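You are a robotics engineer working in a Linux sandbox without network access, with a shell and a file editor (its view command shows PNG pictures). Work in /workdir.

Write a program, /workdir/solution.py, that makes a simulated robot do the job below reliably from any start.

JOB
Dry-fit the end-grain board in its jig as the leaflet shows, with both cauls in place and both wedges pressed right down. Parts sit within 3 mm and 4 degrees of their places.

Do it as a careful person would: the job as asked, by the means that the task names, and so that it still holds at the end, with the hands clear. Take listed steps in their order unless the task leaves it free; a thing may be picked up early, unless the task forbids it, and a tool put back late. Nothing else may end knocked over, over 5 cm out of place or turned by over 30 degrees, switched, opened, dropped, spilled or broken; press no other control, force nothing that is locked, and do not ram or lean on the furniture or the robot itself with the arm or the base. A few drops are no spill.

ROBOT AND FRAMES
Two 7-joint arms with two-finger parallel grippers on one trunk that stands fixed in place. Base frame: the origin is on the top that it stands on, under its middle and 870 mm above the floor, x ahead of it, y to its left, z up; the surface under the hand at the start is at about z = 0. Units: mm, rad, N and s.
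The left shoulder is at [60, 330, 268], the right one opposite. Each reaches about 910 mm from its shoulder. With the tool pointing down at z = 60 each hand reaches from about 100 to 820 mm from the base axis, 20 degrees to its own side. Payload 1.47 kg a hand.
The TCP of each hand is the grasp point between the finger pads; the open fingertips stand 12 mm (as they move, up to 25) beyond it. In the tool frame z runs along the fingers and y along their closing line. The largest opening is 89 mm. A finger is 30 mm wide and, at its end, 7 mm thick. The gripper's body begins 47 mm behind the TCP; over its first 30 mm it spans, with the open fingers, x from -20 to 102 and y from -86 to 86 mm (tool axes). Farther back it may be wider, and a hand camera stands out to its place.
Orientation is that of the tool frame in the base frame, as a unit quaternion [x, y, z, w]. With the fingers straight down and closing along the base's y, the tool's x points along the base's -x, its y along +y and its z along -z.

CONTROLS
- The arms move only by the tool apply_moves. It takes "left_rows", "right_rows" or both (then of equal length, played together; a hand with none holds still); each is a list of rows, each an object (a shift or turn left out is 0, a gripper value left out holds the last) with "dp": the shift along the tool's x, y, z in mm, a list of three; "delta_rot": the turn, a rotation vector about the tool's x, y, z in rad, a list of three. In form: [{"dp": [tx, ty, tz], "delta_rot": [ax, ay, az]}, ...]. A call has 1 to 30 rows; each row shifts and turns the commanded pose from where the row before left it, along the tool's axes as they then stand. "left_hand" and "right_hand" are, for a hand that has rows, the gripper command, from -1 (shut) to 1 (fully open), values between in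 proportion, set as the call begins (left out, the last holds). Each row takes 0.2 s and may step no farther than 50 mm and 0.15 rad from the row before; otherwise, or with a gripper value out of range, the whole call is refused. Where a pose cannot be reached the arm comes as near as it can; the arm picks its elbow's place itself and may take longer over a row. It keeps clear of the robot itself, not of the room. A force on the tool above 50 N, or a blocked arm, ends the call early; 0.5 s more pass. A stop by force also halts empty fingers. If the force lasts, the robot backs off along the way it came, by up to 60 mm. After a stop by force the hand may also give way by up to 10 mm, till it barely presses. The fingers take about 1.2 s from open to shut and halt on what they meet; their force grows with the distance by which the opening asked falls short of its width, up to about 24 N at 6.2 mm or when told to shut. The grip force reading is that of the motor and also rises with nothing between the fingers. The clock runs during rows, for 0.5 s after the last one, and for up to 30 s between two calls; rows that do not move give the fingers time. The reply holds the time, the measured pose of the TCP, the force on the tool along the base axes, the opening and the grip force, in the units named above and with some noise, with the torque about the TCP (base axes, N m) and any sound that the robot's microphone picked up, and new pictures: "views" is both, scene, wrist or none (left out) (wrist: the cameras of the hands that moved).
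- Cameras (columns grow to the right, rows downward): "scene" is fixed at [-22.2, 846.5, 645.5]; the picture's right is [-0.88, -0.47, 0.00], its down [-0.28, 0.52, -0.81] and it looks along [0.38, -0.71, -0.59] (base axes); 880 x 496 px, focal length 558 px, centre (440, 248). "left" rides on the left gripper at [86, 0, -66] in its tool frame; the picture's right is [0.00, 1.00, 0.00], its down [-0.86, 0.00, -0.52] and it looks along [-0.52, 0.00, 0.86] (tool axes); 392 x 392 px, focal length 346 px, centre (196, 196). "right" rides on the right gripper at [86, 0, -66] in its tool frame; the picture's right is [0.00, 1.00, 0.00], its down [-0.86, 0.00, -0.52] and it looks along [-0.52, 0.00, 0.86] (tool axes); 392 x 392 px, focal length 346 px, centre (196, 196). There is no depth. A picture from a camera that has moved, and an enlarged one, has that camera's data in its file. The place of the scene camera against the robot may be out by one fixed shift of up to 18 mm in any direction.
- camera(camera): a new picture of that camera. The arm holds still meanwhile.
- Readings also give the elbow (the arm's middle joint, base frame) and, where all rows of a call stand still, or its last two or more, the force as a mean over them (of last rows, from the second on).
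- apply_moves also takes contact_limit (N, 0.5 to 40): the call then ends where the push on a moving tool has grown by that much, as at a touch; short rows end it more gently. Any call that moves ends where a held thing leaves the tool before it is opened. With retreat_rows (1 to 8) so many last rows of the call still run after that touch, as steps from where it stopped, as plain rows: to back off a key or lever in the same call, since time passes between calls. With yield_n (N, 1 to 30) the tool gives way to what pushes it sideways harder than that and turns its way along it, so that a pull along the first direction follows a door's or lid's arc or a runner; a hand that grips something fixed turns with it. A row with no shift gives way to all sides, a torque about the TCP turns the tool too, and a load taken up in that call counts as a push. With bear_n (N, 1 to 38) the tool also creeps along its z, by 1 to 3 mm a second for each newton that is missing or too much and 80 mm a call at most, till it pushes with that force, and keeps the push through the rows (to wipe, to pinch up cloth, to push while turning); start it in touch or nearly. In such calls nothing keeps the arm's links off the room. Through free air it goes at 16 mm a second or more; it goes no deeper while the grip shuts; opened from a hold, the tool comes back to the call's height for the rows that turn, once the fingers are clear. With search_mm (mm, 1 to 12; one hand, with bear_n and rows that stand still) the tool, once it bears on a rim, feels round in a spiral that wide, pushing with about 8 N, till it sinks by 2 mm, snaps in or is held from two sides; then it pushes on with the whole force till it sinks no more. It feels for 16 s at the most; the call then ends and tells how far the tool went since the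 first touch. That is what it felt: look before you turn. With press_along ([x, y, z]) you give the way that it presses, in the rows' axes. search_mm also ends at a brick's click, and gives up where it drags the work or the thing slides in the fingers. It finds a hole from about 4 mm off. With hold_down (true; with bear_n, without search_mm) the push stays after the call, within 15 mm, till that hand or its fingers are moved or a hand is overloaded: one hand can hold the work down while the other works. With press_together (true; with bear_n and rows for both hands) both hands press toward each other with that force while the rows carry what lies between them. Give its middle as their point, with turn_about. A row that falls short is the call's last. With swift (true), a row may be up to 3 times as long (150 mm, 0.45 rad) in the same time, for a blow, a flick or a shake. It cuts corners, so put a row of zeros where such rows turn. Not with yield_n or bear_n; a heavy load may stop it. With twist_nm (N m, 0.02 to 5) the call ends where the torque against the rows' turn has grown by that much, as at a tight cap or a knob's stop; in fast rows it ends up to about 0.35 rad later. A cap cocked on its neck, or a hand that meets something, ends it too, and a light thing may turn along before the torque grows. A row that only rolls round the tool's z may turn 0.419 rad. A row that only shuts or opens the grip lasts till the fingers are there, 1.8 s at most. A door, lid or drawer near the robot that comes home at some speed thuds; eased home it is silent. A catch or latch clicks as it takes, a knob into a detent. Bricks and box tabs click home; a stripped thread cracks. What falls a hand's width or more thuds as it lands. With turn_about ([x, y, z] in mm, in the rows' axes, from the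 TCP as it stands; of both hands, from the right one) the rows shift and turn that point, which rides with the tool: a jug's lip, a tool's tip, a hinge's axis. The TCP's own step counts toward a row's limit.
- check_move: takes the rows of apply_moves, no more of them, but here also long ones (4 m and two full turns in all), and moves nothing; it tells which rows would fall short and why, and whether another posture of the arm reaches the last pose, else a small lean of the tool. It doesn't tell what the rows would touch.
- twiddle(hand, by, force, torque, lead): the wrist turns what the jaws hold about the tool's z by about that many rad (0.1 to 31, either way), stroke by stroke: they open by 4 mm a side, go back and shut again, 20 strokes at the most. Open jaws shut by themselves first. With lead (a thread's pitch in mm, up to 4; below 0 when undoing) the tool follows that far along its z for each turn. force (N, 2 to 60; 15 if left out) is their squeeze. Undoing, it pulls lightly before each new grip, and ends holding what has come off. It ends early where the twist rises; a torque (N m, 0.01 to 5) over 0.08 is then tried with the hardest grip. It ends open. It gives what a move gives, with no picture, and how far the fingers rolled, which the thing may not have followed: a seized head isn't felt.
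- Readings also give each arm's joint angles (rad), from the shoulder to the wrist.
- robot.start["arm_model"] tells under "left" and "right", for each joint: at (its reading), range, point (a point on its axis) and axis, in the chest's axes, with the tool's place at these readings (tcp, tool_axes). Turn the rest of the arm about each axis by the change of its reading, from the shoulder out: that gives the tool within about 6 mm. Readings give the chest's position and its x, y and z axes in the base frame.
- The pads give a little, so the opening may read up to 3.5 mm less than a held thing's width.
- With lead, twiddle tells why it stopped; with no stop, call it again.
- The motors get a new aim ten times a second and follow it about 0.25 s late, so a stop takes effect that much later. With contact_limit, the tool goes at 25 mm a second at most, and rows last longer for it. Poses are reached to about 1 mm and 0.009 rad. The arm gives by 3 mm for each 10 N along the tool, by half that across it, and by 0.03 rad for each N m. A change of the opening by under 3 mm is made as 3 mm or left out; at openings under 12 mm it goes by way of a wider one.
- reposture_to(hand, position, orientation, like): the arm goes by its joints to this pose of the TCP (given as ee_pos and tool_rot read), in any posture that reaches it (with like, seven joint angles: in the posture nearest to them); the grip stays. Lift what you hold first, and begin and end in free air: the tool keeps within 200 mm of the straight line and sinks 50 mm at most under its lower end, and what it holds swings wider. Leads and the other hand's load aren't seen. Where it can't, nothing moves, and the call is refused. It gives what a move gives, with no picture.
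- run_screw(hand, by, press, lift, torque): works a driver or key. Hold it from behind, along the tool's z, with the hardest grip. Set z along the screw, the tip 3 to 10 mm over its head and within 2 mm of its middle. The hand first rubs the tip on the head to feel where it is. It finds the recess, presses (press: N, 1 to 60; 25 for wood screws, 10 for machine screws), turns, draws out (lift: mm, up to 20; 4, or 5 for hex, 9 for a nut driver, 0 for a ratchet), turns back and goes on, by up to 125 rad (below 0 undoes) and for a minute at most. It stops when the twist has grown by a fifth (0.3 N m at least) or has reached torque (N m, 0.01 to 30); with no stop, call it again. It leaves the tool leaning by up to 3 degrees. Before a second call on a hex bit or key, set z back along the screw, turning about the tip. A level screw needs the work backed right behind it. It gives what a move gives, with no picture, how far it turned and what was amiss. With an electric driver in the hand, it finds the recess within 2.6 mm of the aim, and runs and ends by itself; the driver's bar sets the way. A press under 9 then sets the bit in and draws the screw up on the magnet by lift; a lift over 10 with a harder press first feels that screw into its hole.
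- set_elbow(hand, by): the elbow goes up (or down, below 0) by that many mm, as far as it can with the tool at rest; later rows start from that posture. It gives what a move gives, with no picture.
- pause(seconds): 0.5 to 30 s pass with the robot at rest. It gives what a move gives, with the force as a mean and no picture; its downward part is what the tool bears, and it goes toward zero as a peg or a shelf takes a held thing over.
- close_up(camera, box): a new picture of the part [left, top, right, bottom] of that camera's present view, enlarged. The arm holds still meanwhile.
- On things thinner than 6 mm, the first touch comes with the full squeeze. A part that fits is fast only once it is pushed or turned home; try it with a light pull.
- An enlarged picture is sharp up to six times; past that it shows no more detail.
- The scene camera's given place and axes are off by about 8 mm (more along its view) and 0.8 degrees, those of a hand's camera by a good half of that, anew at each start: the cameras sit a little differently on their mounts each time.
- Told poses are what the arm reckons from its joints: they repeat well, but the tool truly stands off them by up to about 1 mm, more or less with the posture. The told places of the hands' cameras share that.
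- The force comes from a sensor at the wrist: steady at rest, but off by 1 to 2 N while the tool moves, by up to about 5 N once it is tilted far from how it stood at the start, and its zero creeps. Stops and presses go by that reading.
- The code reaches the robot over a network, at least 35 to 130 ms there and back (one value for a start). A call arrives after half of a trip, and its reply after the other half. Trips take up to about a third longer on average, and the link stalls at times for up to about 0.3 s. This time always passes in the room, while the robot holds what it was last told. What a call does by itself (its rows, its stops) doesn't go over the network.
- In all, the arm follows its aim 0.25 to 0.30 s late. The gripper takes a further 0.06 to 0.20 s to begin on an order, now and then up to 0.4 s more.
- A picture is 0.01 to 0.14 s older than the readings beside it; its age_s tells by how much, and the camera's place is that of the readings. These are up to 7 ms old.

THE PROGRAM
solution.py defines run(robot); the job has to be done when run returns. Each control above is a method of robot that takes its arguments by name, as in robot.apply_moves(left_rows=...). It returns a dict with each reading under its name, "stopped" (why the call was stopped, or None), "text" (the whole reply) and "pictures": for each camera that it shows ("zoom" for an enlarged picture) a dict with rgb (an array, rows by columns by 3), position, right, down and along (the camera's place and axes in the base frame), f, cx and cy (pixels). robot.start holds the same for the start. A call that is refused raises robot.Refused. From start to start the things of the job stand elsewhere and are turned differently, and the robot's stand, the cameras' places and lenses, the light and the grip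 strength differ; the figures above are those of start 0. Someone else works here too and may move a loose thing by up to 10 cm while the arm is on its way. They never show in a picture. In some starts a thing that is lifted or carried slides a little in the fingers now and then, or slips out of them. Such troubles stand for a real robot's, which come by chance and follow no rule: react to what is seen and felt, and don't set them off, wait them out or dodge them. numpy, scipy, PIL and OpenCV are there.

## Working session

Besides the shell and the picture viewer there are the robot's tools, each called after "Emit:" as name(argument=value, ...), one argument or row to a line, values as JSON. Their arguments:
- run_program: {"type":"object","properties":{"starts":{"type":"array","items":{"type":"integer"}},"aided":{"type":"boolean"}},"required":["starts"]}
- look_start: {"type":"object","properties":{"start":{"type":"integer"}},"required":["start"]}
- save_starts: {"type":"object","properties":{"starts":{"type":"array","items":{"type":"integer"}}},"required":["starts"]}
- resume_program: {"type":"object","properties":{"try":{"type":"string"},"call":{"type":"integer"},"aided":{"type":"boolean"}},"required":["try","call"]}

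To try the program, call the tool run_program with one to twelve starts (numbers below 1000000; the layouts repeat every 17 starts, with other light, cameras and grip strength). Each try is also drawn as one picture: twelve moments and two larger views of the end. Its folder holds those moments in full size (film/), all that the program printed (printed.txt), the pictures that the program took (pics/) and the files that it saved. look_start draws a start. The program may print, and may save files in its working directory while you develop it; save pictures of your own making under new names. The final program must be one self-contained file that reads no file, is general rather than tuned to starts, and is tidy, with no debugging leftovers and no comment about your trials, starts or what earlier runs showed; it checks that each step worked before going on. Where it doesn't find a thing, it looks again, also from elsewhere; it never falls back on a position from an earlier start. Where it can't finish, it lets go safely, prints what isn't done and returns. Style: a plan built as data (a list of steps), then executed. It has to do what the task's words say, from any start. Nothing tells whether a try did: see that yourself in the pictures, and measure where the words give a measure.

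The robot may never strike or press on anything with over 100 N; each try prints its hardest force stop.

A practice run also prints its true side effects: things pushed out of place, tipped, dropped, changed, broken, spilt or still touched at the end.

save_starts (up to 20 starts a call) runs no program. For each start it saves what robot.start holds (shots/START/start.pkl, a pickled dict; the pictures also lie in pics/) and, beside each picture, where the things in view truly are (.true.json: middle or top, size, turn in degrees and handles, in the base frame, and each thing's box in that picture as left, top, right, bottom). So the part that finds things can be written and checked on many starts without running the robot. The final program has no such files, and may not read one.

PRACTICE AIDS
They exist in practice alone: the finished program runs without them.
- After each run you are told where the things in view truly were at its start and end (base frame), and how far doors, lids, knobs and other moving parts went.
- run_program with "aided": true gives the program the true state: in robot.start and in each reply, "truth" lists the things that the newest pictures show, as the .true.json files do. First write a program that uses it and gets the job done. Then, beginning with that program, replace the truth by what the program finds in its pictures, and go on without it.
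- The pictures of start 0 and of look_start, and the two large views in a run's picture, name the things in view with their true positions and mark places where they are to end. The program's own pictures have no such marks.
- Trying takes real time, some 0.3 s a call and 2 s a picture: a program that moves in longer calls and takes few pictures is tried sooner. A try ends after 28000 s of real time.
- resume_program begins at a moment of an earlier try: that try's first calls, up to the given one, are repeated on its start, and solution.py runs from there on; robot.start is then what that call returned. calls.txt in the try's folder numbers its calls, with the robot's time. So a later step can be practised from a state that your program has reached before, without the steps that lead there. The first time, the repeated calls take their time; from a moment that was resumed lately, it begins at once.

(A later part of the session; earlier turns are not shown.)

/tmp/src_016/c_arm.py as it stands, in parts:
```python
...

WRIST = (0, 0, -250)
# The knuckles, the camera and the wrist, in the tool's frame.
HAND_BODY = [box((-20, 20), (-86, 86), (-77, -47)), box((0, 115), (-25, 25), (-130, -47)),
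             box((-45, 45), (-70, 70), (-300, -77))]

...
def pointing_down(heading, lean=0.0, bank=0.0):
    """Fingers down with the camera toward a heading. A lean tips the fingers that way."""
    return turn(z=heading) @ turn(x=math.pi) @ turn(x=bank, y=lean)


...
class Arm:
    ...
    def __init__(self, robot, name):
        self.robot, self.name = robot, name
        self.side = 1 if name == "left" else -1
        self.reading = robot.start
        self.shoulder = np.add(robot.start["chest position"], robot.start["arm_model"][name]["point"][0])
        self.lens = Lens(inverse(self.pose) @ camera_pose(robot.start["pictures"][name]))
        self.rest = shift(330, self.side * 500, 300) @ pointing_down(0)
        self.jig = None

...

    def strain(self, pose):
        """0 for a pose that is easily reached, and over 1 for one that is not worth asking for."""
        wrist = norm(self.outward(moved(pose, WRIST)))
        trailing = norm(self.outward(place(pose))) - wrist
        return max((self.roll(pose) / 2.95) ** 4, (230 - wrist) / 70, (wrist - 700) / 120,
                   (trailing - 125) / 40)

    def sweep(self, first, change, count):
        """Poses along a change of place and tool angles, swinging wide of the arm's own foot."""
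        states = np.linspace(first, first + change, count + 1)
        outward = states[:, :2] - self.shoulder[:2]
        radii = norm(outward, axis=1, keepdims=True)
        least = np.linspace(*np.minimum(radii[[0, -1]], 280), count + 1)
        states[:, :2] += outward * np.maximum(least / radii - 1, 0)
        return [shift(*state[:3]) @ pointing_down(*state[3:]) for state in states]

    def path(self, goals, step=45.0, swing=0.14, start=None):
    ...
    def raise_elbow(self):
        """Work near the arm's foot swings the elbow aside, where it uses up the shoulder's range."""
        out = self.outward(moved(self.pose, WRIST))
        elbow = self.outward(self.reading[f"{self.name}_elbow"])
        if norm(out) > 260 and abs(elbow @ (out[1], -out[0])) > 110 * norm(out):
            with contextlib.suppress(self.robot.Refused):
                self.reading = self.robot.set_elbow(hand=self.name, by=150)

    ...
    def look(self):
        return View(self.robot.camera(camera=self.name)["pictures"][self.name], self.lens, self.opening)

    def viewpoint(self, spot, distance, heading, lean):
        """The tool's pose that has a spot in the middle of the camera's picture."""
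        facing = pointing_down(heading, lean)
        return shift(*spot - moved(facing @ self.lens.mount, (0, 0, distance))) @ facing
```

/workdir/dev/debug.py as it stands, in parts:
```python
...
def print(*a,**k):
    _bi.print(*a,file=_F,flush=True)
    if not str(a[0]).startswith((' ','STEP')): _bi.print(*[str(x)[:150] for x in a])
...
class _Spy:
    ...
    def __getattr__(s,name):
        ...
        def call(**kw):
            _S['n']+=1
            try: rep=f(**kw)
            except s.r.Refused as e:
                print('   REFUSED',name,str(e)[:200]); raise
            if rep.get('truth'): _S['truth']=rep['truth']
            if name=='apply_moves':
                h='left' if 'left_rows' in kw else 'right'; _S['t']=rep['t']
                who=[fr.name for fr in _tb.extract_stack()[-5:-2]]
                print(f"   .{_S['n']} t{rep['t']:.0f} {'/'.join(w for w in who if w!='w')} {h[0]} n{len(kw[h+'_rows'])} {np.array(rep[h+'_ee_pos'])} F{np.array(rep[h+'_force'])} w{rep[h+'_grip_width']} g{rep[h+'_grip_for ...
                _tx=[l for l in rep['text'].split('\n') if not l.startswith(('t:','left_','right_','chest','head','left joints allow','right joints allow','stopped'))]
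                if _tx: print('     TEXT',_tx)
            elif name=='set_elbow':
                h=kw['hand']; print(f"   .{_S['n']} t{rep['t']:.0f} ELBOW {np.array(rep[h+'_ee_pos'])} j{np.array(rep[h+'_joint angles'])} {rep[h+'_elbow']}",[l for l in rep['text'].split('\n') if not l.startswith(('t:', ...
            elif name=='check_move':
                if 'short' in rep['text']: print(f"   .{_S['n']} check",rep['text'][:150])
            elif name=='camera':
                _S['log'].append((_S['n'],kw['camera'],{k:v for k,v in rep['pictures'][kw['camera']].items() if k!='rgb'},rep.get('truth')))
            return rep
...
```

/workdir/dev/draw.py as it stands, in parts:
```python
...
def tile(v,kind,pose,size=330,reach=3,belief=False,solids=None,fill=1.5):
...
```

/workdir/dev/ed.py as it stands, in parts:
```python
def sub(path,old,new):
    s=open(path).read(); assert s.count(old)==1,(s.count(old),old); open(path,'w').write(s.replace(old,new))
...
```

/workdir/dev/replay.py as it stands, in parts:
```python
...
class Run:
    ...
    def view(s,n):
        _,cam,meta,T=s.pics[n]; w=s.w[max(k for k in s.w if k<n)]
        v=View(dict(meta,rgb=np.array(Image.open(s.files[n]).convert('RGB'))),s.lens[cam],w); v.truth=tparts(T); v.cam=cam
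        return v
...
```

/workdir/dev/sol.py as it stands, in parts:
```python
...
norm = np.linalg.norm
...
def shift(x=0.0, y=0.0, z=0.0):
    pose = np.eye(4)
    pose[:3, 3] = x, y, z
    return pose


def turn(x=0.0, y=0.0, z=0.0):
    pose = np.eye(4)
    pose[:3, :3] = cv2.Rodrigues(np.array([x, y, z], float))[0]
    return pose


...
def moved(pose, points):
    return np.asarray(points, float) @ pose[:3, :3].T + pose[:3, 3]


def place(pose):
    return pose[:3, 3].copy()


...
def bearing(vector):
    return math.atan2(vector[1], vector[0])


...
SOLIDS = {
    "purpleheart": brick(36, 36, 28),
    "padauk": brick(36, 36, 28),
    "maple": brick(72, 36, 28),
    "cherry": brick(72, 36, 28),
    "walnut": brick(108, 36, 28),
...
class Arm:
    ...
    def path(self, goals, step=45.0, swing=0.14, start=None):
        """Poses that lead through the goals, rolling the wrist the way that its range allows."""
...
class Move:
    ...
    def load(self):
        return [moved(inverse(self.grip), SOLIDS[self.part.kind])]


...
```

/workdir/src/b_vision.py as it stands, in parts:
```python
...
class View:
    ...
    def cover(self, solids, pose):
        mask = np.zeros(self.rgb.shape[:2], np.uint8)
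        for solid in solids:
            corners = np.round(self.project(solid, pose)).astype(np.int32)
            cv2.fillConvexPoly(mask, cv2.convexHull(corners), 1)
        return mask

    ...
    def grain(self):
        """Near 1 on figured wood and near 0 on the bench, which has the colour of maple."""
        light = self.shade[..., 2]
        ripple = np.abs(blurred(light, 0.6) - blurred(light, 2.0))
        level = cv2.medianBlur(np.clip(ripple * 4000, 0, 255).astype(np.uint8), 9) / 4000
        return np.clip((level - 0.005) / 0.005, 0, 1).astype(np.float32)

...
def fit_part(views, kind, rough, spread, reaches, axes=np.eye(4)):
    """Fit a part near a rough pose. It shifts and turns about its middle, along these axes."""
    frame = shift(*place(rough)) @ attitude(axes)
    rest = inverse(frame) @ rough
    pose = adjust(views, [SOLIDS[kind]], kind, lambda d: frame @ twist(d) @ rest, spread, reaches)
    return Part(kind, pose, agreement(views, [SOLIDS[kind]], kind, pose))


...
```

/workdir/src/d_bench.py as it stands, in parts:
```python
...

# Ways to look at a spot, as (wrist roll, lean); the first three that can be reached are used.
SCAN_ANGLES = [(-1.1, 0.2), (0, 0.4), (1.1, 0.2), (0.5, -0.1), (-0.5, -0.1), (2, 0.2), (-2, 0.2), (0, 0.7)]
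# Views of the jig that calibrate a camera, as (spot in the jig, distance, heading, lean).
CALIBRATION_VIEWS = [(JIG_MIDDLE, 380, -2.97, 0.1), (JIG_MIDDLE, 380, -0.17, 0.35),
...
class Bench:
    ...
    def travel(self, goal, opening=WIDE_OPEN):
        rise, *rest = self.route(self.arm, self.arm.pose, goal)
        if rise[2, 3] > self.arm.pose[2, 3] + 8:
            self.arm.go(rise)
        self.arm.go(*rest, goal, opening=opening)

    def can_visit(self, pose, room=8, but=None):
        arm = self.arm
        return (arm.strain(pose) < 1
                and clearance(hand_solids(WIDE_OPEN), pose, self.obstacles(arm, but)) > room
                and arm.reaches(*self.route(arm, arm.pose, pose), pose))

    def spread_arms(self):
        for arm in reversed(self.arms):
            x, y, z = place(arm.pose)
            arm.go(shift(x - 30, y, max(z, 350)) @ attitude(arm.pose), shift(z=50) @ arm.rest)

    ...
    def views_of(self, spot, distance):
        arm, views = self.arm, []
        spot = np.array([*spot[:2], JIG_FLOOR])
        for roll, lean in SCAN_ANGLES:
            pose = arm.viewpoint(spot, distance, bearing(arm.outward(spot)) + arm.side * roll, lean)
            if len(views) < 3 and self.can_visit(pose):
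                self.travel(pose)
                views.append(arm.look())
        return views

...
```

```bash
cd /workdir; ls runs/017_start65/film | head -20; grep -l "leant on" runs/*/trace.txt; python3 - <<'E'
import glob,re,numpy as np
for d in sorted(glob.glob('runs/01[4-7]_start*')):
    t=open(d+'/trace.txt').read()
    L=[(m[0],m[1],np.array(m[2].split(),float)) for m in re.findall(r'\.\d+ t\d+ (\S+) ([lr]) n\d+ .*? j\[(.*?)\]',t)]
    L.sort(key=lambda x:x[2][1]); print(d[5:],L[0][0].split('/')[0],L[0][1],L[0][2][:4],sum(x[2][1]<-1.05 for x in L),end=' | ')
E
```

```text
00_0s.png
01_52s.png
02_132s.png
03_212s.png
04_332s.png
05_517s.png
06_801s.png
07_988s.png
08_1215s.png
09_1494s.png
10_2046s.png
11_2340s.png
runs/017_start65/trace.txt
014_start1 views_of r [-0.2 -1.1 -0.   2.5] 13 | 014_start10 views_of r [-0.2 -1.1  0.1  2.5] 2 | 014_start11 views_of l [-0.7 -1.3  0.2  2.9] 4 | 014_start13 views_of r [-0.  -1.1  0.2  2.5] 2 | 014_start15 fetch r [ 1.3 -1.2 -1.   3.1] 13 | 014_start16 views_of r [ 0.3 -1.1 -0.1  2.5] 4 | 014_start2 views_of r [-0.2 -1.1  0.1  2.5] 2 | 014_start5 views_of r [-0.3 -1.1  0.   2.5] 1 | 014_start6 views_of r [-0.  -1.1 -0.   2.5] 1 | 014_start7 views_of r [ 0.1 -1.1 -0.   2.5] 2 | 014_start8 views_of r [-0.5 -1.   0.   2.5] 0 | 014_start9 views_of l [-0.2 -1.4 -0.4  2.9] 10 | 015_start1 views_of r [-0.2 -1.1 -0.   2.5] 1 | 015_start15 views_of r [-0.2 -1.2  0.1  3. ] 5 | 015_start17 views_of l [ 0.6 -1.2 -0.3  2.5] 6 | 015_start19 views_of l [-0.1 -1.3  0.3  2.9] 5 | 015_start20 views_of r [-0.3 -1.  -0.   2.5] 0 | 015_start21 views_of r [ 0.1 -1.1 -0.1  2.5] 3 | 015_start23 views_of r [-0.2 -1.1  0.   2.5] 2 | 015_start27 views_of r [-0.  -1.1 -0.   2.5] 3 | 015_start29 views_of r [-0.  -1.1  0.2  2.5] 2 | 015_start31 views_of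 r [-0.6 -1.   0.1  2.5] 0 | 015_start8 views_of r [-0.6 -1.   0.1  2.5] 0 | 015_start9 views_of l [-0.6 -1.3  0.3  2.9] 7 | 016_start35 views_of r [-0.2 -1.1 -0.   2.5] 20 | 016_start36 views_of l [-0.  -1.4  0.7  2.9] 7 | 016_start37 views_of r [ 1.9 -1.7 -0.8  2.8] 40 | 016_start38 views_of r [ 0.  -1.1 -0.1  2.5] 7 | 016_start39 views_of r [ 0.  -1.4  0.7  2.9] 53 | 016_start41 views_of r [ 0.1 -1.1 -0.   2.5] 2 | 016_start42 take r [ 0.6 -1.5 -1.2  3.2] 11 | 016_start45 take r [ 1.4 -1.4 -1.9  2.8] 16 | 016_start46 views_of r [ 0.  -1.1  0.2  2.5] 4 | 016_start47 views_of l [-0.6 -1.2  0.6  2.8] 9 | 016_start50 views_of l [ 0.5 -1.2  0.4  3. ] 25 | 016_start51 views_of l [-0.8 -1.3  0.7  2.8] 16 | 017_start49 fetch r [ 2.5 -1.4 -1.4  2.4] 17 | 017_start52 views_of r [ 0.2 -1.2  0.1  3. ] 9 | 017_start53 views_of l [-0.6 -1.3  0.6  2.9] 23 | 017_start54 views_of r [-0.2 -1.1 -0.   2.5] 4 | 017_start55 put_aside r [ 0.6 -1.7 -1.6  3. ] 38 | 017_start56 rearrange r [-1.9 -1.5  1.1  2.3] 29 | 017_start57 views_of l [ 1.5 -1.5 -0.9  2.7] 9 | 017_start60 take l [-0.  -1.2 -0.9  3.1] 27 | 017_start61 views_of l [ 1.7 -1.2 -0.9  2.7] 4 | 017_start64 views_of r [-1.5 -1.4  1.1  2.1] 54 | 017_start65 put_aside r [-1.9 -1.6  1.3  2.3] 48 | 017_start67 views_of l [ 0.  -1.3  0.6  2.9] 14 | 
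```

View /workdir/runs/017_start65/film.png

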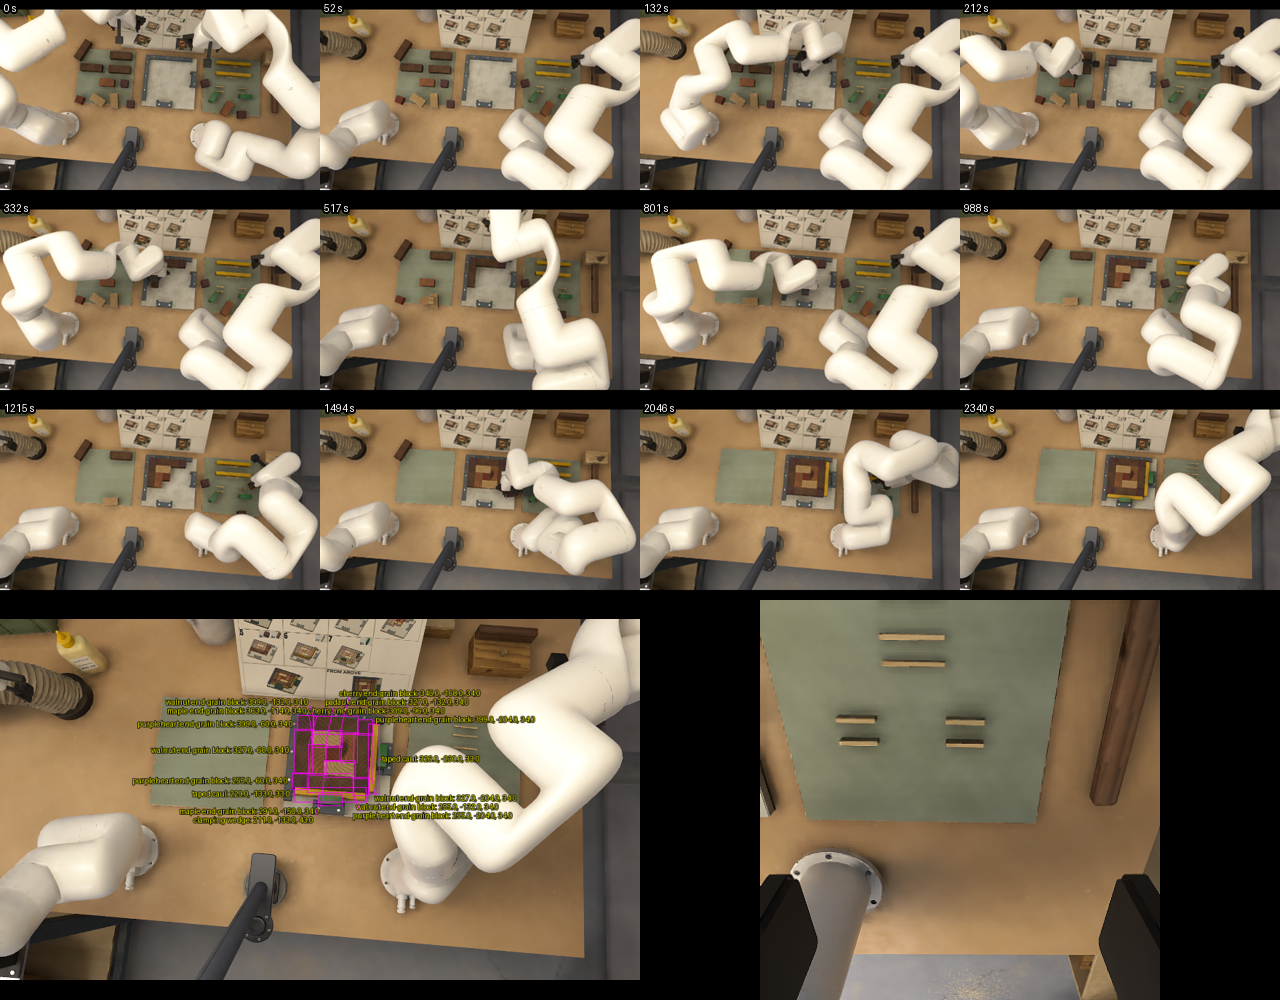

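```bash
cd /workdir; python3 - <<'E'
import glob,json,re,numpy as np
L={}
for d in glob.glob('runs/01[4-7]_start*'):
    s=int(d.split('start')[1]); f=glob.glob(d+'/pics/000_scene.json')
    if f: L[s]=json.load(open(f[0]))
for d in glob.glob('shots/*'):
    f=glob.glob(d+'/pics/*scene.json')
    if f: L[int(d[6:])]=json.load(open(f[0]))
print(list(L.values())[0].keys())
for k in range(17): print(k,[(s,np.round(L[s]['position']).astype(int).tolist()) for s in sorted(L) if s%17==k])
E
python3 - <<'E'
import pickle,numpy as np
s=pickle.load(open('/workdir/shots/0/start.pkl','rb')); m=s['arm_model']['left']
for k,v in m.items(): print(k,np.round(v,2).tolist())
E
```

```text
dict_keys(['position', 'right', 'down', 'along', 'f', 'cx', 'cy', 'age_s'])
0 [(0, [-22, 846, 646]), (17, [21, 29, 1095]), (51, [-22, 73, 1074])]
1 [(1, [-32, 43, 1072]), (35, [-41, -294, 1044]), (52, [-7, -96, 1084])]
2 [(2, [-81, 2, 765]), (19, [31, 156, 1084]), (36, [-44, 81, 1076]), (53, [26, 7, 1098])]
3 [(3, [-12, 70, 1082]), (20, [-64, -50, 1075]), (37, [53, 733, 664]), (54, [-66, -210, 1060])]
4 [(4, [-28, 68, 1109]), (21, [28, -778, 695]), (38, [38, 819, 646]), (55, [24, 124, 1114])]
5 [(5, [-490, -861, 928]), (39, [-88, -18, 761]), (56, [-94, -204, 1080])]
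6 [(6, [-84, 0, 763]), (23, [6, -775, 686]), (57, [-374, -643, 1126])]
7 [(7, [-80, 13, 767]), (41, [2, 847, 498])]
8 [(8, [-208, -823, 1146]), (42, [-140, 214, 943])]
9 [(9, [25, -10, 1087]), (60, [-62, 158, 1063])]
10 [(10, [23, 62, 1098]), (27, [-91, 431, 950]), (61, [4, 207, 1071])]
11 [(11, [7, 70, 1122]), (45, [-75, 177, 1089])]
12 [(12, [-444, 1269, 1200]), (29, [-35, 710, 846]), (46, [50, 850, 712])]
13 [(13, [-91, 14, 1056]), (47, [-113, 191, 1041]), (64, [32, -40, 1085])]
14 [(14, [-66, -342, 1056]), (31, [-44, 100, 1072]), (65, [26, -149, 1111])]
15 [(15, [-109, -190, 1024]), (49, [3, 120, 1055])]
16 [(16, [38, 804, 660]), (50, [-19, 19, 1087]), (67, [-80, 244, 1041])]
at [-0.76, -0.62, 0.43, 2.2, 0.24, 1.52, 2.73]
range [[-3.05, 3.05], [-2.02, 2.06], [-3.05, 3.05], [-0.05, 3.16], [-3.05, 3.05], [-1.66, 3.11], [-3.05, 3.05]]
point [[60.0, 330.0, 0.0], [60.0, 330.0, 0.0], [-62.9, 212.9, 238.8], [-19.7, 223.9, 266.5], [303.9, 347.0, 325.0], [303.9, 347.0, 325.0], [373.3, 377.7, 227.9]]
axis [[0.0, 0.0, -1.0], [-0.69, 0.72, 0.0], [0.42, 0.4, -0.82], [-0.38, 0.89, 0.24], [-0.91, -0.4, 0.05], [-0.41, 0.91, -0.0], [0.0, 0.0, 1.0]]Traceback (most recent call last):
  File "<stdin>", line 3, in <module>
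    return _wrapfunc(a, 'round', decimals=decimals, out=out)
    return _wrapit(obj, method, *args, **kwds)
    result = getattr(arr, method)(*args, **kwds)
numpy._core._exceptions._UFuncOutputCastingError: Cannot cast ufunc 'multiply' output from dtype('float64') to dtype('bool') with casting rule 'same_kind'
```

```bash
cd /workdir; python3 - <<'E'
import glob,cv2,numpy as np
ims=[]
for s in (65,31,14,0,5,57,8,12,29,41,39,42):
    f=(glob.glob(f'runs/01[4-7]_start{s}/pics/000_scene.png')+glob.glob(f'shots/{s}/pics/*scene.png'))[0]
    im=cv2.resize(cv2.imread(f),(500,282),interpolation=cv2.INTER_AREA); cv2.putText(im,str(s),(5,25),0,0.9,(0,0,255),2); ims.append(im)
cv2.imwrite('/tmp/a.png',np.vstack([np.hstack(ims[i:i+3]) for i in range(0,12,3)]))
E
```

```text
(no output)
```

View /tmp/a.png

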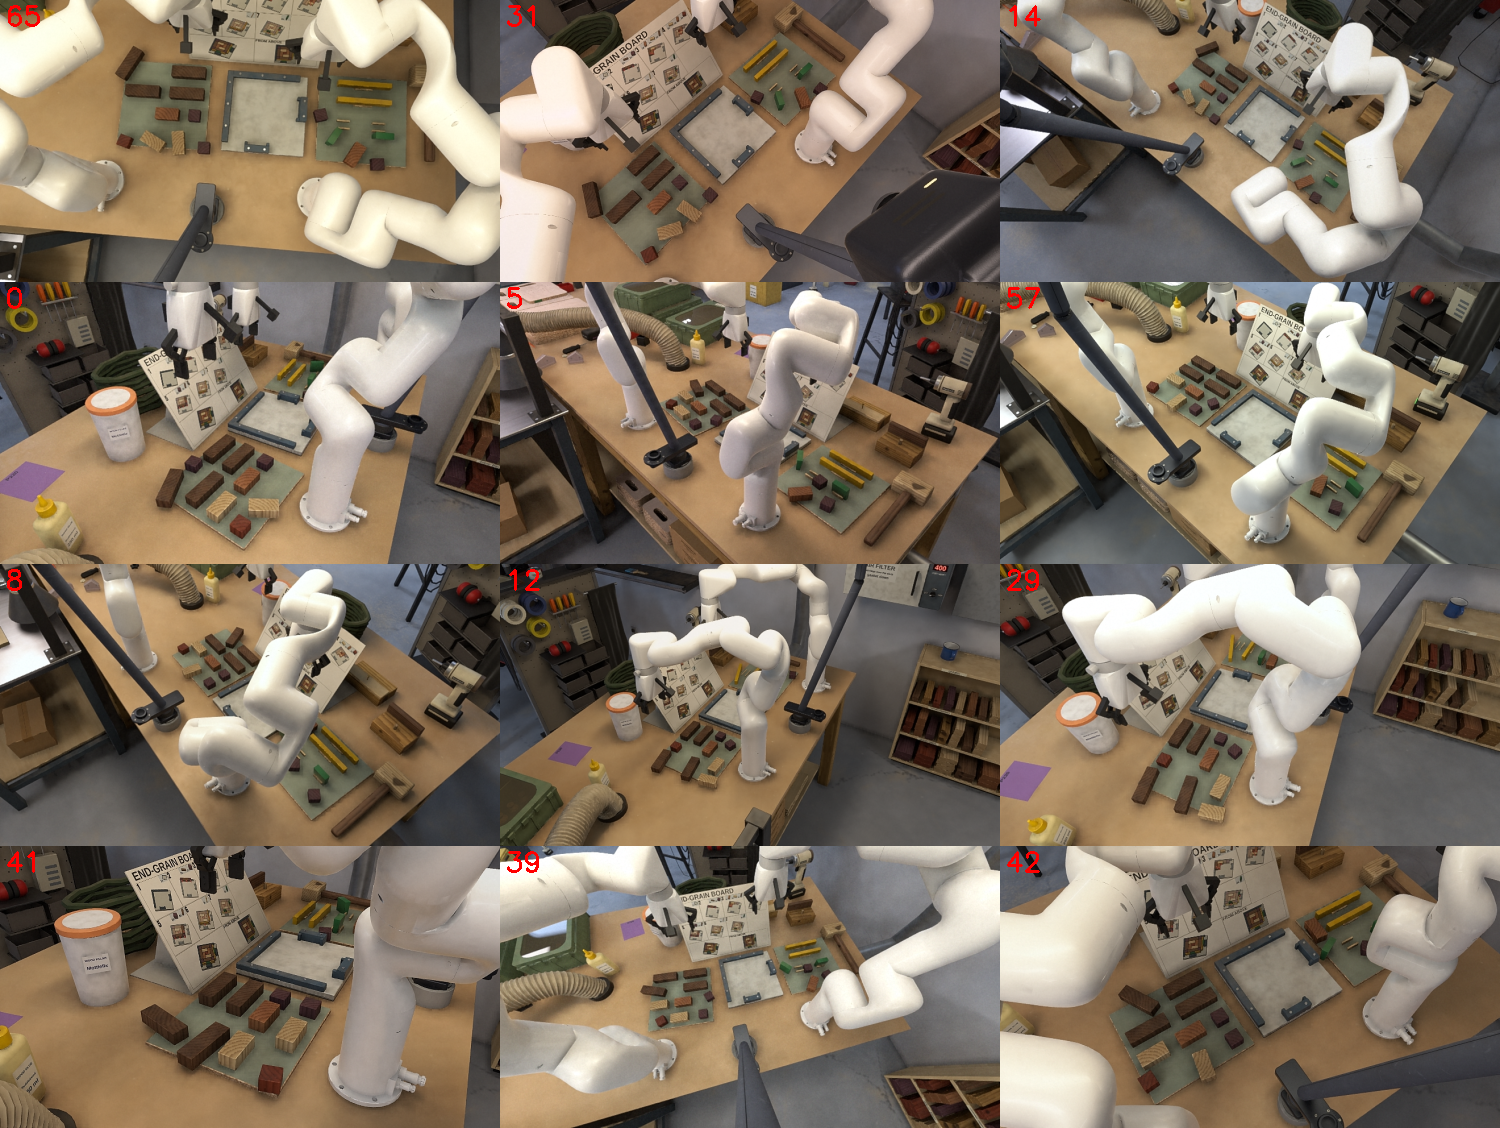

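```bash
cd /workdir
cat > dev/fk.py <<'E'
import pickle,numpy as np,cv2
M=pickle.load(open('/workdir/shots/0/start.pkl','rb'))['arm_model']
def elbow(h,j):
    m=M['left' if h[0]=='l' else 'right']; p=np.array(m['point'][3],float)
    for i in (2,1,0):
        c=np.array(m['point'][i]); p=c+cv2.Rodrigues(np.array(m['axis'][i])*(j[i]-m['at'][i]))[0]@(p-c)
    return p+(0,0,268)
E
python3 - <<'E'
import sys; sys.path.insert(0,'dev')
from fk import *
import glob,json,re
P=[elbow('l',j) for j in ([.9,-1.4,-.4],[1.1,-1.3,-.4],[1,-1.4,-.3],[1,-1.5,-.4])]; print(np.round(P))
ims=[]
for s in (14,65,5,8):
    f=(glob.glob(f'runs/01[4-7]_start{s}/pics/000_scene.png')+glob.glob(f'shots/{s}/pics/*scene.png'))[0]; c=json.load(open(f[:-3]+'json'))
    im=cv2.imread(f); im=(255*(im/255)**.6).astype(np.uint8)
    for p in P:
        d=p-c['position']; q=[c['f']*(d@c[k])/(d@c['along'])+c[o] for k,o in(('right','cx'),('down','cy'))]; cv2.circle(im,(int(q[0]),int(q[1])),6,(0,0,255),2)
    ims.append(cv2.resize(im,(700,395)))
cv2.imwrite('/tmp/a.png',np.vstack([np.hstack(ims[:2]),np.hstack(ims[2:])]))
for d in sorted(glob.glob('runs/01[4-7]_start*')):
    t=open(d+'/trace.txt').read()
    L=[(m[0],elbow(m[1],np.array(m[2].split(),float))) for m in re.findall(r'\.\d+ t\d+ (\S+) (l) n\d+ .*? j\[(.*?)\]',t)]
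    w,e=min(L,key=lambda x:np.linalg.norm(x[1]-P[2]))
    if np.linalg.norm(e-P[2])<125: print(d[5:],w.split('/')[0],e.round(),round(np.linalg.norm(e-P[2])))
E
```

```text
[[-98. 562. 366.]
 [-44. 579. 393.]
 [-78. 574. 367.]
 [-79. 584. 337.]]
014_start10 use [-62. 564. 407.] 44
014_start13 use [-62. 564. 407.] 44
015_start17 views_of [-142.  487.  421.] 121
015_start19 use [-72. 557. 408.] 45
016_start35 use [-22. 603. 352.] 65
016_start37 views_of [-125.  505.  422.] 100
016_start39 use [-56. 580. 382.] 28
016_start42 use [-44. 585. 380.] 38
016_start45 use [-83. 532. 434.] 79
016_start46 use [-74. 539. 432.] 74
016_start50 take [-67. 507. 471.] 124
016_start51 fetch [-106.  497.  450.] 117
017_start55 views_of [  3. 621. 293.] 120
017_start56 use [-62. 564. 407.] 44
017_start60 views_of [-84. 550. 407.] 47
017_start61 use [-62. 564. 407.] 44
017_start64 fetch [-58. 572. 395.] 34
017_start65 views_of [-78. 574. 367.] 0
```

View /tmp/a.png

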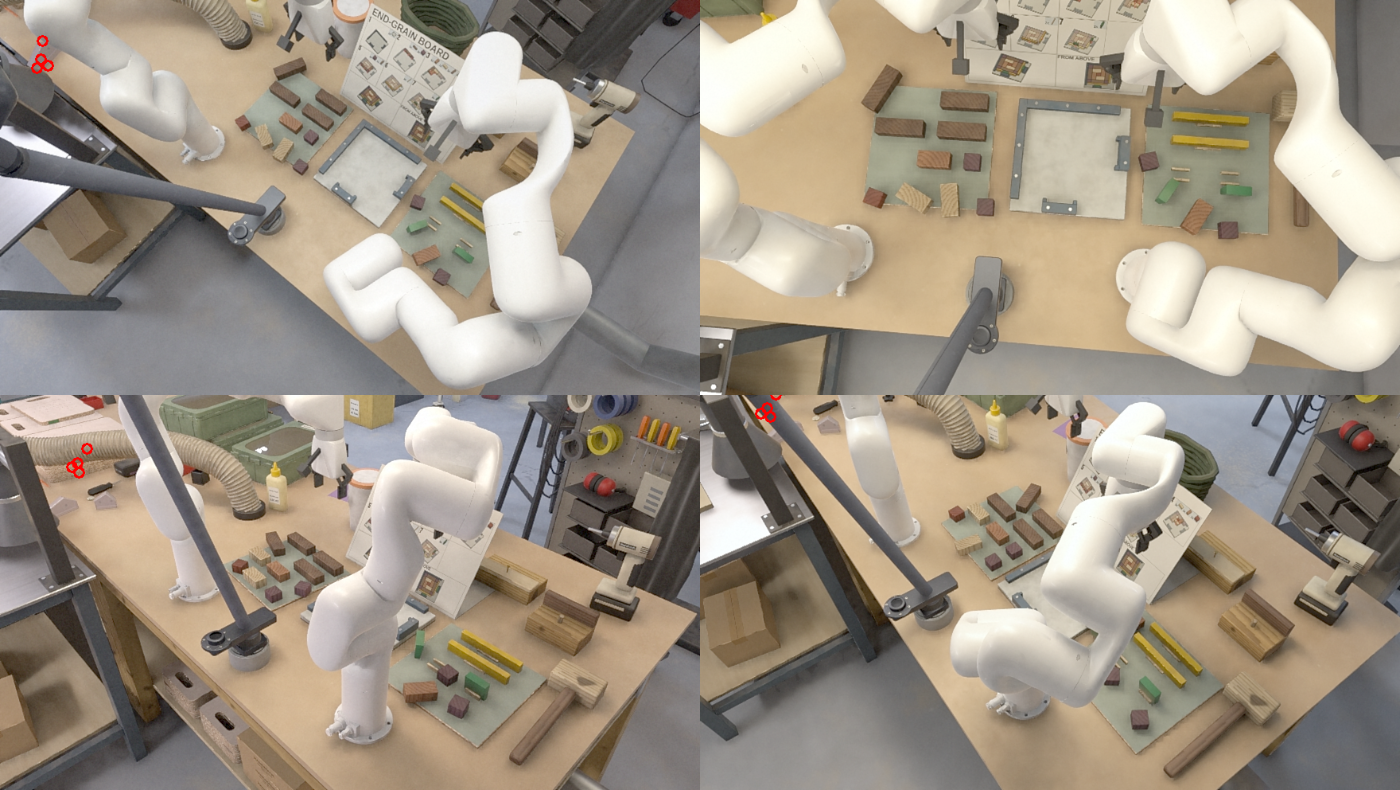

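```bash
cd /workdir; python3 - <<'E'
import sys; sys.path.insert(0,'dev')
from fk import *
import glob,json,re
def cam(s):
    f=(glob.glob(f'runs/01[4-7]_start{s}/pics/000_scene.png')+glob.glob(f'shots/{s}/pics/*scene.png'))[0]; return json.load(open(f[:-3]+'json'))
Y={}
for s in range(17):
    T=[t for f in glob.glob(f'shots/{s}/pics/*true.json') for t in json.load(open(f))['things'] if 'jig' in t['name']]
    Y[s]=T[0]['centre'][1] if T else None
for d in glob.glob('runs/01[4-7]_start*'):
    Y[int(d.split('start')[1])%17]=round((float(re.search(r'jig \[ *\S+ +(\S+)',open(d+'/trace.txt').read())[1])-8)/50)*50+8
print(Y)
def tri(obs,room):
    A=0;b=0;rays=[]
    for s,(u,v) in obs.items():
        c=cam(s); u=u*880/700; v=v*496/395
        d=np.array(c['along'])+np.array(c['right'])*(u-c['cx'])/c['f']+np.array(c['down'])*(v-c['cy'])/c['f']; d/=np.linalg.norm(d)
        o=np.array(c['position'])-(0,(Y[s%17]+42)*room,0); P=np.eye(3)-np.outer(d,d); A=A+P; b=b+P@o; rays.append((P,o))
    x=np.linalg.solve(A,b); return x.round(),[round(np.linalg.norm(P@(x-o))) for P,o in rays]
for room in (0,1):
    print(room,'column foot',tri({14:(68,137),65:(5,350),5:(62,183),8:(84,122)},room),'pole foot',tri({14:(266,212),65:(286,298),5:(245,230),8:(230,196)},room))
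E
```

```text
{0: 158, 1: 8, 2: 58, 3: 8, 4: 58, 5: 8, 6: 58, 7: 108, 8: -42, 9: 158, 10: 58, 11: 108, 12: 158, 13: 158, 14: -42, 15: 58, 16: 108}
0 column foot (array([-187.,  568.,   75.]), [65, 43, 24, 32]) pole foot (array([ -4., -27., 154.]), [14, 10, 9, 26])
1 column foot (array([-186.,  581.,   54.]), [72, 41, 21, 25]) pole foot (array([  2., -25., 132.]), [22, 16, 24, 25])
```

```bash
cd /workdir; cat > dev/elb.py <<'E'
import sys; sys.path.insert(0,'dev')
from fk import *
import glob,re
im=np.full((560,1400,3),255,np.uint8); P=lambda e:(int(700-e[1]),int(300-e[0]))
C={'views_of':(0,0,255),'use':(255,0,0),'withdraw':(255,0,0),'sight_jig':(0,170,0),'survey':(0,170,0),'spread_arms':(0,170,0)}
for d in [d for a in sys.argv[1:] for d in glob.glob(f'runs/{a}_start*')]:
    for w,h,j in re.findall(r'\.\d+ t\d+ (\S+) ([lr]) n\d+ .*? j\[(.*?)\]',open(d+'/trace.txt').read()):
        cv2.circle(im,P(elbow(h,np.array(j.split(),float))),2,next((C[k] for k in w.split('/') if k in C),(120,120,120)),-1)
for e in ((60,330),(60,-330),(-190,570),(-100,0)): cv2.circle(im,P(e),25,(0,0,0),2)
for x in (0,-100,-200): cv2.line(im,P((x,700)),P((x,-700)),(200,200,200))
cv2.imwrite('/tmp/a.png',im)
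E
python3 dev/elb.py 014 015; cp /tmp/a.png /tmp/b.png; python3 dev/elb.py 016 017; python3 -c "
import cv2,numpy as np; cv2.imwrite('/tmp/a.png',np.vstack([cv2.imread('/tmp/b.png'),cv2.imread('/tmp/a.png')]))"
```

```text
(no output)
```

View /tmp/a.png

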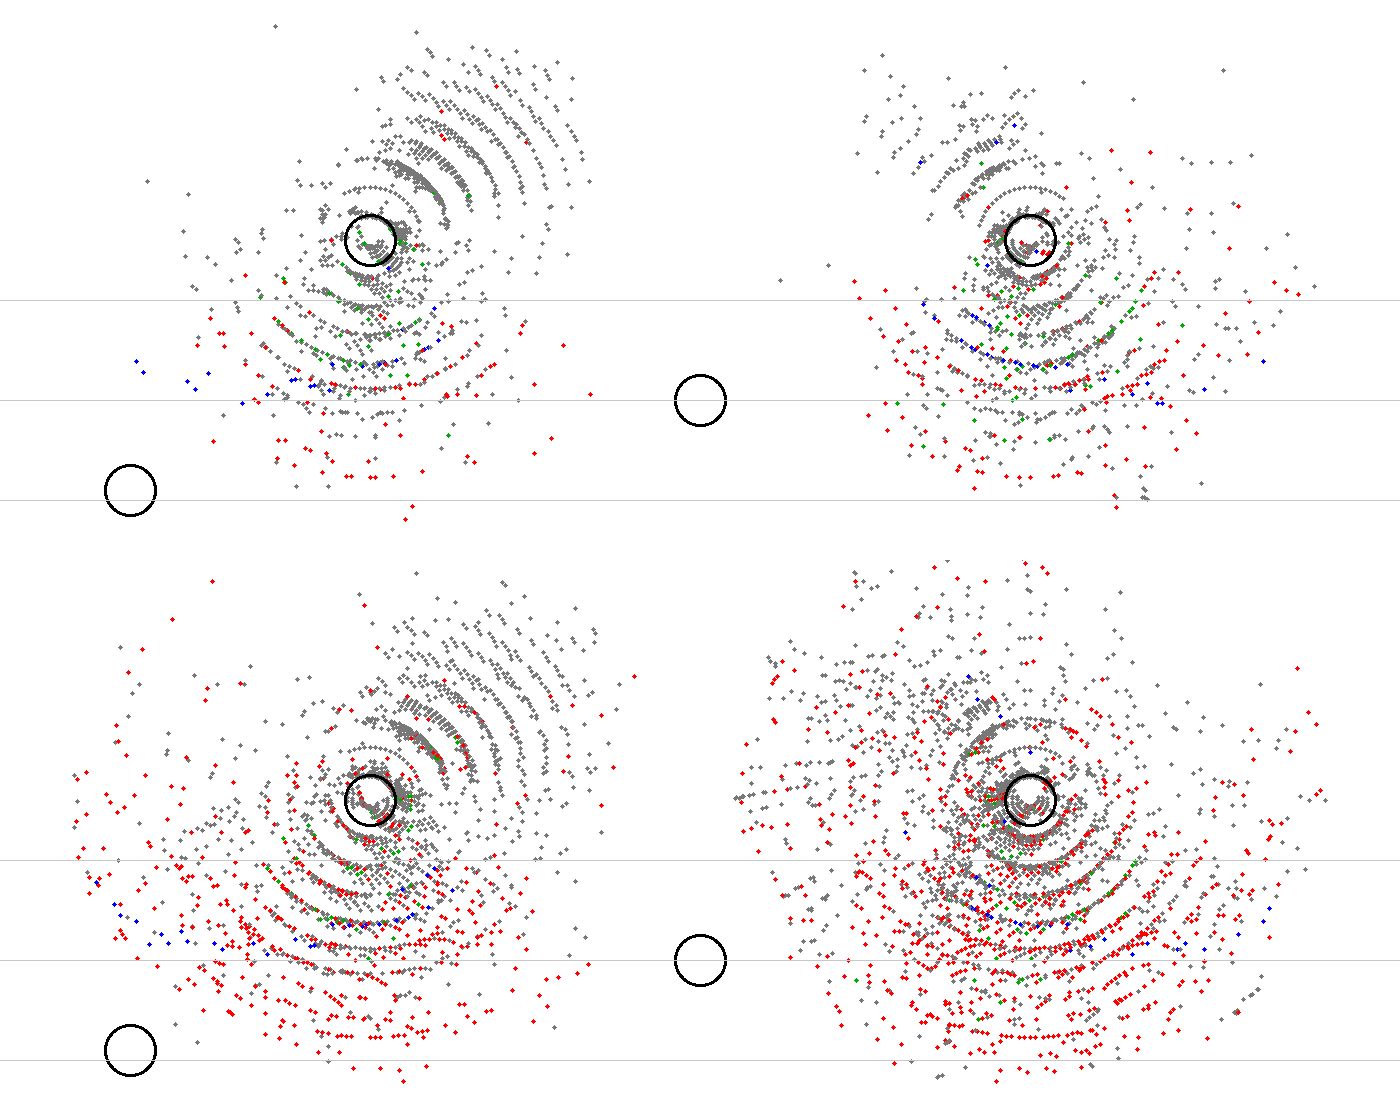

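```bash
cd /workdir; python3 - <<'E'
import sys; sys.path.insert(0,'/workdir/dev')
from ed import sub,between
sub('src/c_arm.py','shift(330, self.side * 500, 300)','shift(430, self.side * 490, 320)')
sub('src/c_arm.py','''    def strain(self, pose):
        """0 for a pose that is easily reached, and over 1 for one that is not worth asking for."""
        wrist = norm(self.outward(moved(pose, WRIST)))
''','''    def span(self, pose):
        """How far out from the shoulder the wrist stands in a pose."""
        return norm(self.outward(moved(pose, WRIST)))

    def strain(self, pose):
        """0 for a pose that is easily reached, and over 1 for one that is not worth asking for."""
        wrist = self.span(pose)
''')
sub('src/c_arm.py','''        outward = states[:, :2] - self.shoulder[:2]
        radii = norm(outward, axis=1, keepdims=True)
        least = np.linspace(*np.minimum(radii[[0, -1]], 280), count + 1)
        states[:, :2] += outward * np.maximum(least / radii - 1, 0)
        return [shift(*state[:3]) @ pointing_down(*state[3:]) for state in states]
''','''        poses = [shift(*state[:3]) @ pointing_down(*state[3:]) for state in states]
        for point in ((0, 0, 0), WRIST):
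            outward = np.array([self.outward(moved(pose, point)) for pose in poses])
            radii = norm(outward, axis=1, keepdims=True)
            least = np.linspace(*np.minimum(radii[[0, -1]], 280), count + 1)
            detours = outward * np.maximum(least / radii - 1, 0)
            poses = [shift(*detour) @ pose for detour, pose in zip(detours, poses)]
        return poses
''')
sub('src/c_arm.py','if norm(out) > 260 and','if norm(out) > FOLDED - 10 and')
sub('src/c_arm.py','''WRIST = (0, 0, -250)
''','''WRIST = (0, 0, -250)
# With its wrist nearer to the shoulder than this, an arm sticks its elbow out behind the bench.
FOLDED = 250
''')
sub('src/d_bench.py','''# Ways to look at a spot, as (wrist roll, lean); the first three that can be reached are used.
SCAN_ANGLES = [(-1.1, 0.2), (0, 0.4), (1.1, 0.2), (0.5, -0.1), (-0.5, -0.1), (2, 0.2), (-2, 0.2), (0, 0.7)]
''','''# A spot is looked at with three of these rolls of the wrist, each with the first lean that serves.
SCAN_ROLLS = (-1.1, 0, 1.1, 0.5, -0.5, 2, -2)
SCAN_LEANS = (0.2, 0.05, -0.1, -0.3, 0.7)
''')
sub('src/d_bench.py','''        for roll, lean in SCAN_ANGLES:
            pose = arm.viewpoint(spot, distance, bearing(arm.outward(spot)) + arm.side * roll, lean)
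            if len(views) < 3 and self.can_visit(pose):
                self.travel(pose)
                views.append(arm.look())
''','''        for roll in SCAN_ROLLS:
            for lean in SCAN_LEANS:
                pose = arm.viewpoint(spot, distance, bearing(arm.outward(spot)) + arm.side * roll, lean)
                if len(views) < 3 and arm.span(pose) > FOLDED and self.can_visit(pose):
                    self.travel(pose)
                    views.append(arm.look())
                    break
''')
sub('src/d_bench.py','shift(z=50) @ arm.rest','shift(z=30) @ arm.rest')
sub('dev/debug.py',"j{np.array(rep[h+'_joint angles'])}\",(rep['stopped']","j[{' '.join('%.2f'%a for a in rep[h+'_joint angles'])}]\",(rep['stopped']")
E
./build.sh debug
cat > dev/t20.py <<'E'
from replay import *
from draw import tile
rows=[]
for d in sorted(glob.glob('runs/01[4-7]_start*')):
    t=open(d+'/trace.txt').read()
    for n,who,k,xyz,yaw,tl,s,err in re.findall(r'@(\d+) (take|inspect|look_in_hand): (\w+) \[(.*?)\] y(\S+) t(\S+) s([\d.]+) \| true .*? t0 err \[(.*?)\]',t):
        if norm(np.array(err.split(),float))<5 and not d.startswith('runs/014'): rows.append((float(s),d,int(n),who,k,xyz,yaw))
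rows.sort()
for k in ('mapl','cher','waln','pada','purp','caul','wedg'): print(k,{w:np.percentile([r[0] for r in rows if r[4]==k and r[3]==w and r[1]!='runs/017_start61'],[0,3,10,50]).round(2).tolist() for w in('take','look_in_hand','inspect')})
ims=[];seen=Counter()
for s,d,n,who,k,xyz,yaw in rows:
    seen[d,k]+=1
    if seen[d,k]>1: continue
    if len(ims)==5: break
    print(s,d,n,who,k); v=Run(d).view(n); kind=[x for x in SOLIDS if x.startswith(k)][0]; pose=shift(*np.array(xyz.split(),float))@turn(z=math.radians(float(yaw)))
    m=v.cover([SOLIDS[kind]],pose)*v.clear>0; print(np.percentile((v.shade-v.lens.white)[m],[10,50,90],axis=0).ravel(),v.grain()[m].mean(),v.lens.white)
    ims.append(np.vstack([tile(v,kind,pose,280),tile(v,kind,pose,280,belief=True)]))
cv2.imwrite('/tmp/a.png',np.hstack(ims))
E
export OMP_NUM_THREADS=1 OPENBLAS_NUM_THREADS=1; python3 dev/t20.py
```

```text
mapl {'take': [0.42, 0.57, 0.69, 0.89], 'look_in_hand': [0.55, 0.59, 0.68, 0.76], 'inspect': [0.87, 0.9, 0.94, 0.99]}
cher {'take': [0.9, 0.94, 0.96, 0.98], 'look_in_hand': [0.77, 0.82, 0.87, 0.97], 'inspect': [0.69, 0.84, 0.89, 0.93]}
waln {'take': [0.54, 0.82, 0.91, 0.97], 'look_in_hand': [0.82, 0.87, 0.91, 0.97], 'inspect': [0.69, 0.91, 0.92, 0.96]}
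pada {'take': [0.5, 0.89, 0.92, 0.97], 'look_in_hand': [0.46, 0.68, 0.79, 0.97], 'inspect': [0.88, 0.89, 0.9, 0.94]}
purp {'take': [0.8, 0.89, 0.94, 0.98], 'look_in_hand': [0.78, 0.83, 0.9, 0.98], 'inspect': [0.7, 0.8, 0.94, 0.98]}
caul {'take': [0.66, 0.71, 0.73, 0.91], 'look_in_hand': [0.85, 0.85, 0.9, 0.93], 'inspect': [0.65, 0.77, 0.79, 0.9]}
wedg {'take': [0.77, 0.81, 0.91, 0.96], 'look_in_hand': [0.87, 0.87, 0.87, 0.88], 'inspect': [0.9, 0.9, 0.9, 0.94]}
0.28 runs/017_start61 778 take mapl
[ 0.04  0.06 -1.24  0.14  0.21 -0.74  0.18  0.27 -0.34] 0.75418746 [0.08 0.13 5.12]
0.42 runs/016_start36 320 take mapl
[ 0.05  0.12 -1.21  0.12  0.19 -0.77  0.18  0.26 -0.38] 0.78135926 [0.09 0.17 5.07]
0.46 runs/016_start50 319 look_in_hand pada
[ 0.31  0.05 -1.74  0.45  0.13 -1.57  0.7   0.34 -1.38] 0.8375609 [0.06 0.11 5.11]
0.5 runs/016_start37 569 take pada
[ 0.45  0.11 -1.56  0.53  0.17 -1.35  0.66  0.3  -1.23] 0.74588066 [0.03 0.08 5.12]
0.51 runs/015_start20 248 take mapl
[ 0.06  0.13 -0.83  0.15  0.21 -0.65  0.17  0.24 -0.41] 0.8542239 [0.05 0.15 4.91]
```

View /tmp/a.png

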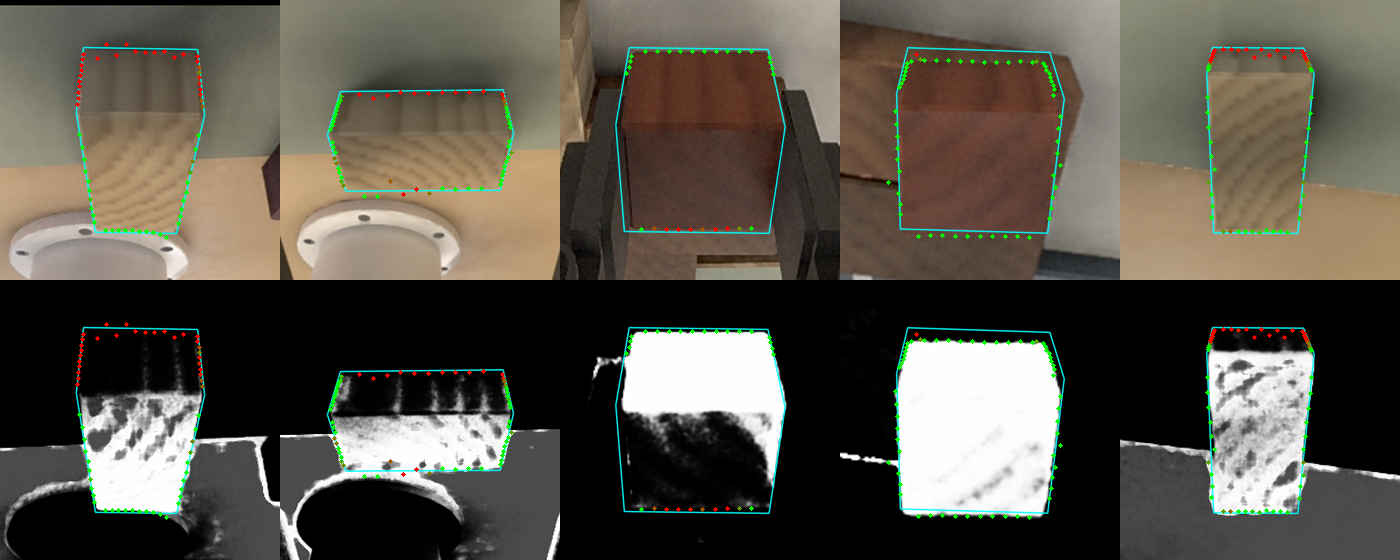

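```bash
cd /workdir; cat > dev/t21.py <<'E'
from replay import *
S={}
for d in sorted(glob.glob('runs/01[4-7]_start*')):
    t=open(d+'/trace.txt').read().split('STEP')[0]
    for k,s,err in re.findall(r'^      (\w+) \[.*?\] y\S+ t0 s([\d.]+) \| true .*? t0 err \[(.*?)\]',t,re.M):
        if norm(np.array(err.split(),float))<6: S.setdefault(k,[]).append(float(s))
print({k:np.sort(v)[:5].tolist() for k,v in S.items()})
V=[]
for d in sorted(glob.glob('runs/01[5-7]_start*')):
    R=Run(d); c=Counter()
    for n,who,xyz,yaw,tr,ty in re.findall(r'@(\d+) (take|look_in_hand): mapl \[(.*?)\] y(\S+) t\S+ s[\d.]+ \| true \[(.*?)\] y(\S+) t0 ',R.txt):
        p=np.array(tr.split(','),float); c[who]+=1
        if norm(p-np.array(xyz.split(),float))<5 and c[who]<5: V.append((who,R.view(int(n)),shift(*p)@turn(z=math.radians(float(ty)))))
def variant(v,k):
    w=copy.copy(v); b=v.belief; sh=v.shade-v.lens.white
    warm=np.clip((sh[...,0]-0.01)/0.03,0,1)*np.clip((sh[...,1]-0.02)/0.04,0,1)
    w.belief={'maple':(b['maple']+b['walnut']+[0,b['black'],(b['black']+b['floor']+b['mat'])*warm][k]).astype(np.float32)}; return w
for who in ('take','look_in_hand'):
  for k in range(3):
    r=[]
    for w,v,p in V:
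        if w!=who: continue
        f=fit_part([variant(v,k)],'maple',p@shift(2,-2),(10,10,0,0,0,.25),(10,7,5,3,2)) if who=='take' else fit_part([variant(v,k)],'maple',p,(5,.5,5,.01,.12,.01),(10,7,5,3,2),v.tool)
        r.append((f.score,norm(place(f.pose)-place(p))))
    r=np.array(r); print(who,k,len(r),np.percentile(r[:,0],[0,5,20,50]),np.percentile(r[:,1],[50,90,100]))
E
export OMP_NUM_THREADS=1 OPENBLAS_NUM_THREADS=1; python3 dev/t21.py
```

```text
{'cher': [0.84, 0.87, 0.88, 0.89, 0.89], 'purp': [0.68, 0.7, 0.7, 0.74, 0.75], 'caul': [0.84, 0.87, 0.87, 0.87, 0.87], 'wedg': [0.81, 0.82, 0.88, 0.88, 0.88], 'waln': [0.8, 0.8, 0.8, 0.8, 0.81], 'pada': [0.71, 0.71, 0.72, 0.73, 0.75], 'mapl': [0.67, 0.68, 0.72, 0.72, 0.72]}
take 0 90 [0.29 0.59 0.73 0.87] [0.77 1.43 2.17]
take 1 90 [0.45 0.7  0.79 0.89] [0.77 1.48 2.69]
take 2 90 [0.58 0.69 0.8  0.88] [0.8  1.5  2.19]
look_in_hand 0 65 [0.57 0.7  0.74 0.82] [0.99 1.58 2.92]
look_in_hand 1 65 [0.57 0.7  0.75 0.82] [0.97 1.62 2.98]
look_in_hand 2 65 [0.56 0.72 0.77 0.84] [1.02 1.6  3.11]
```

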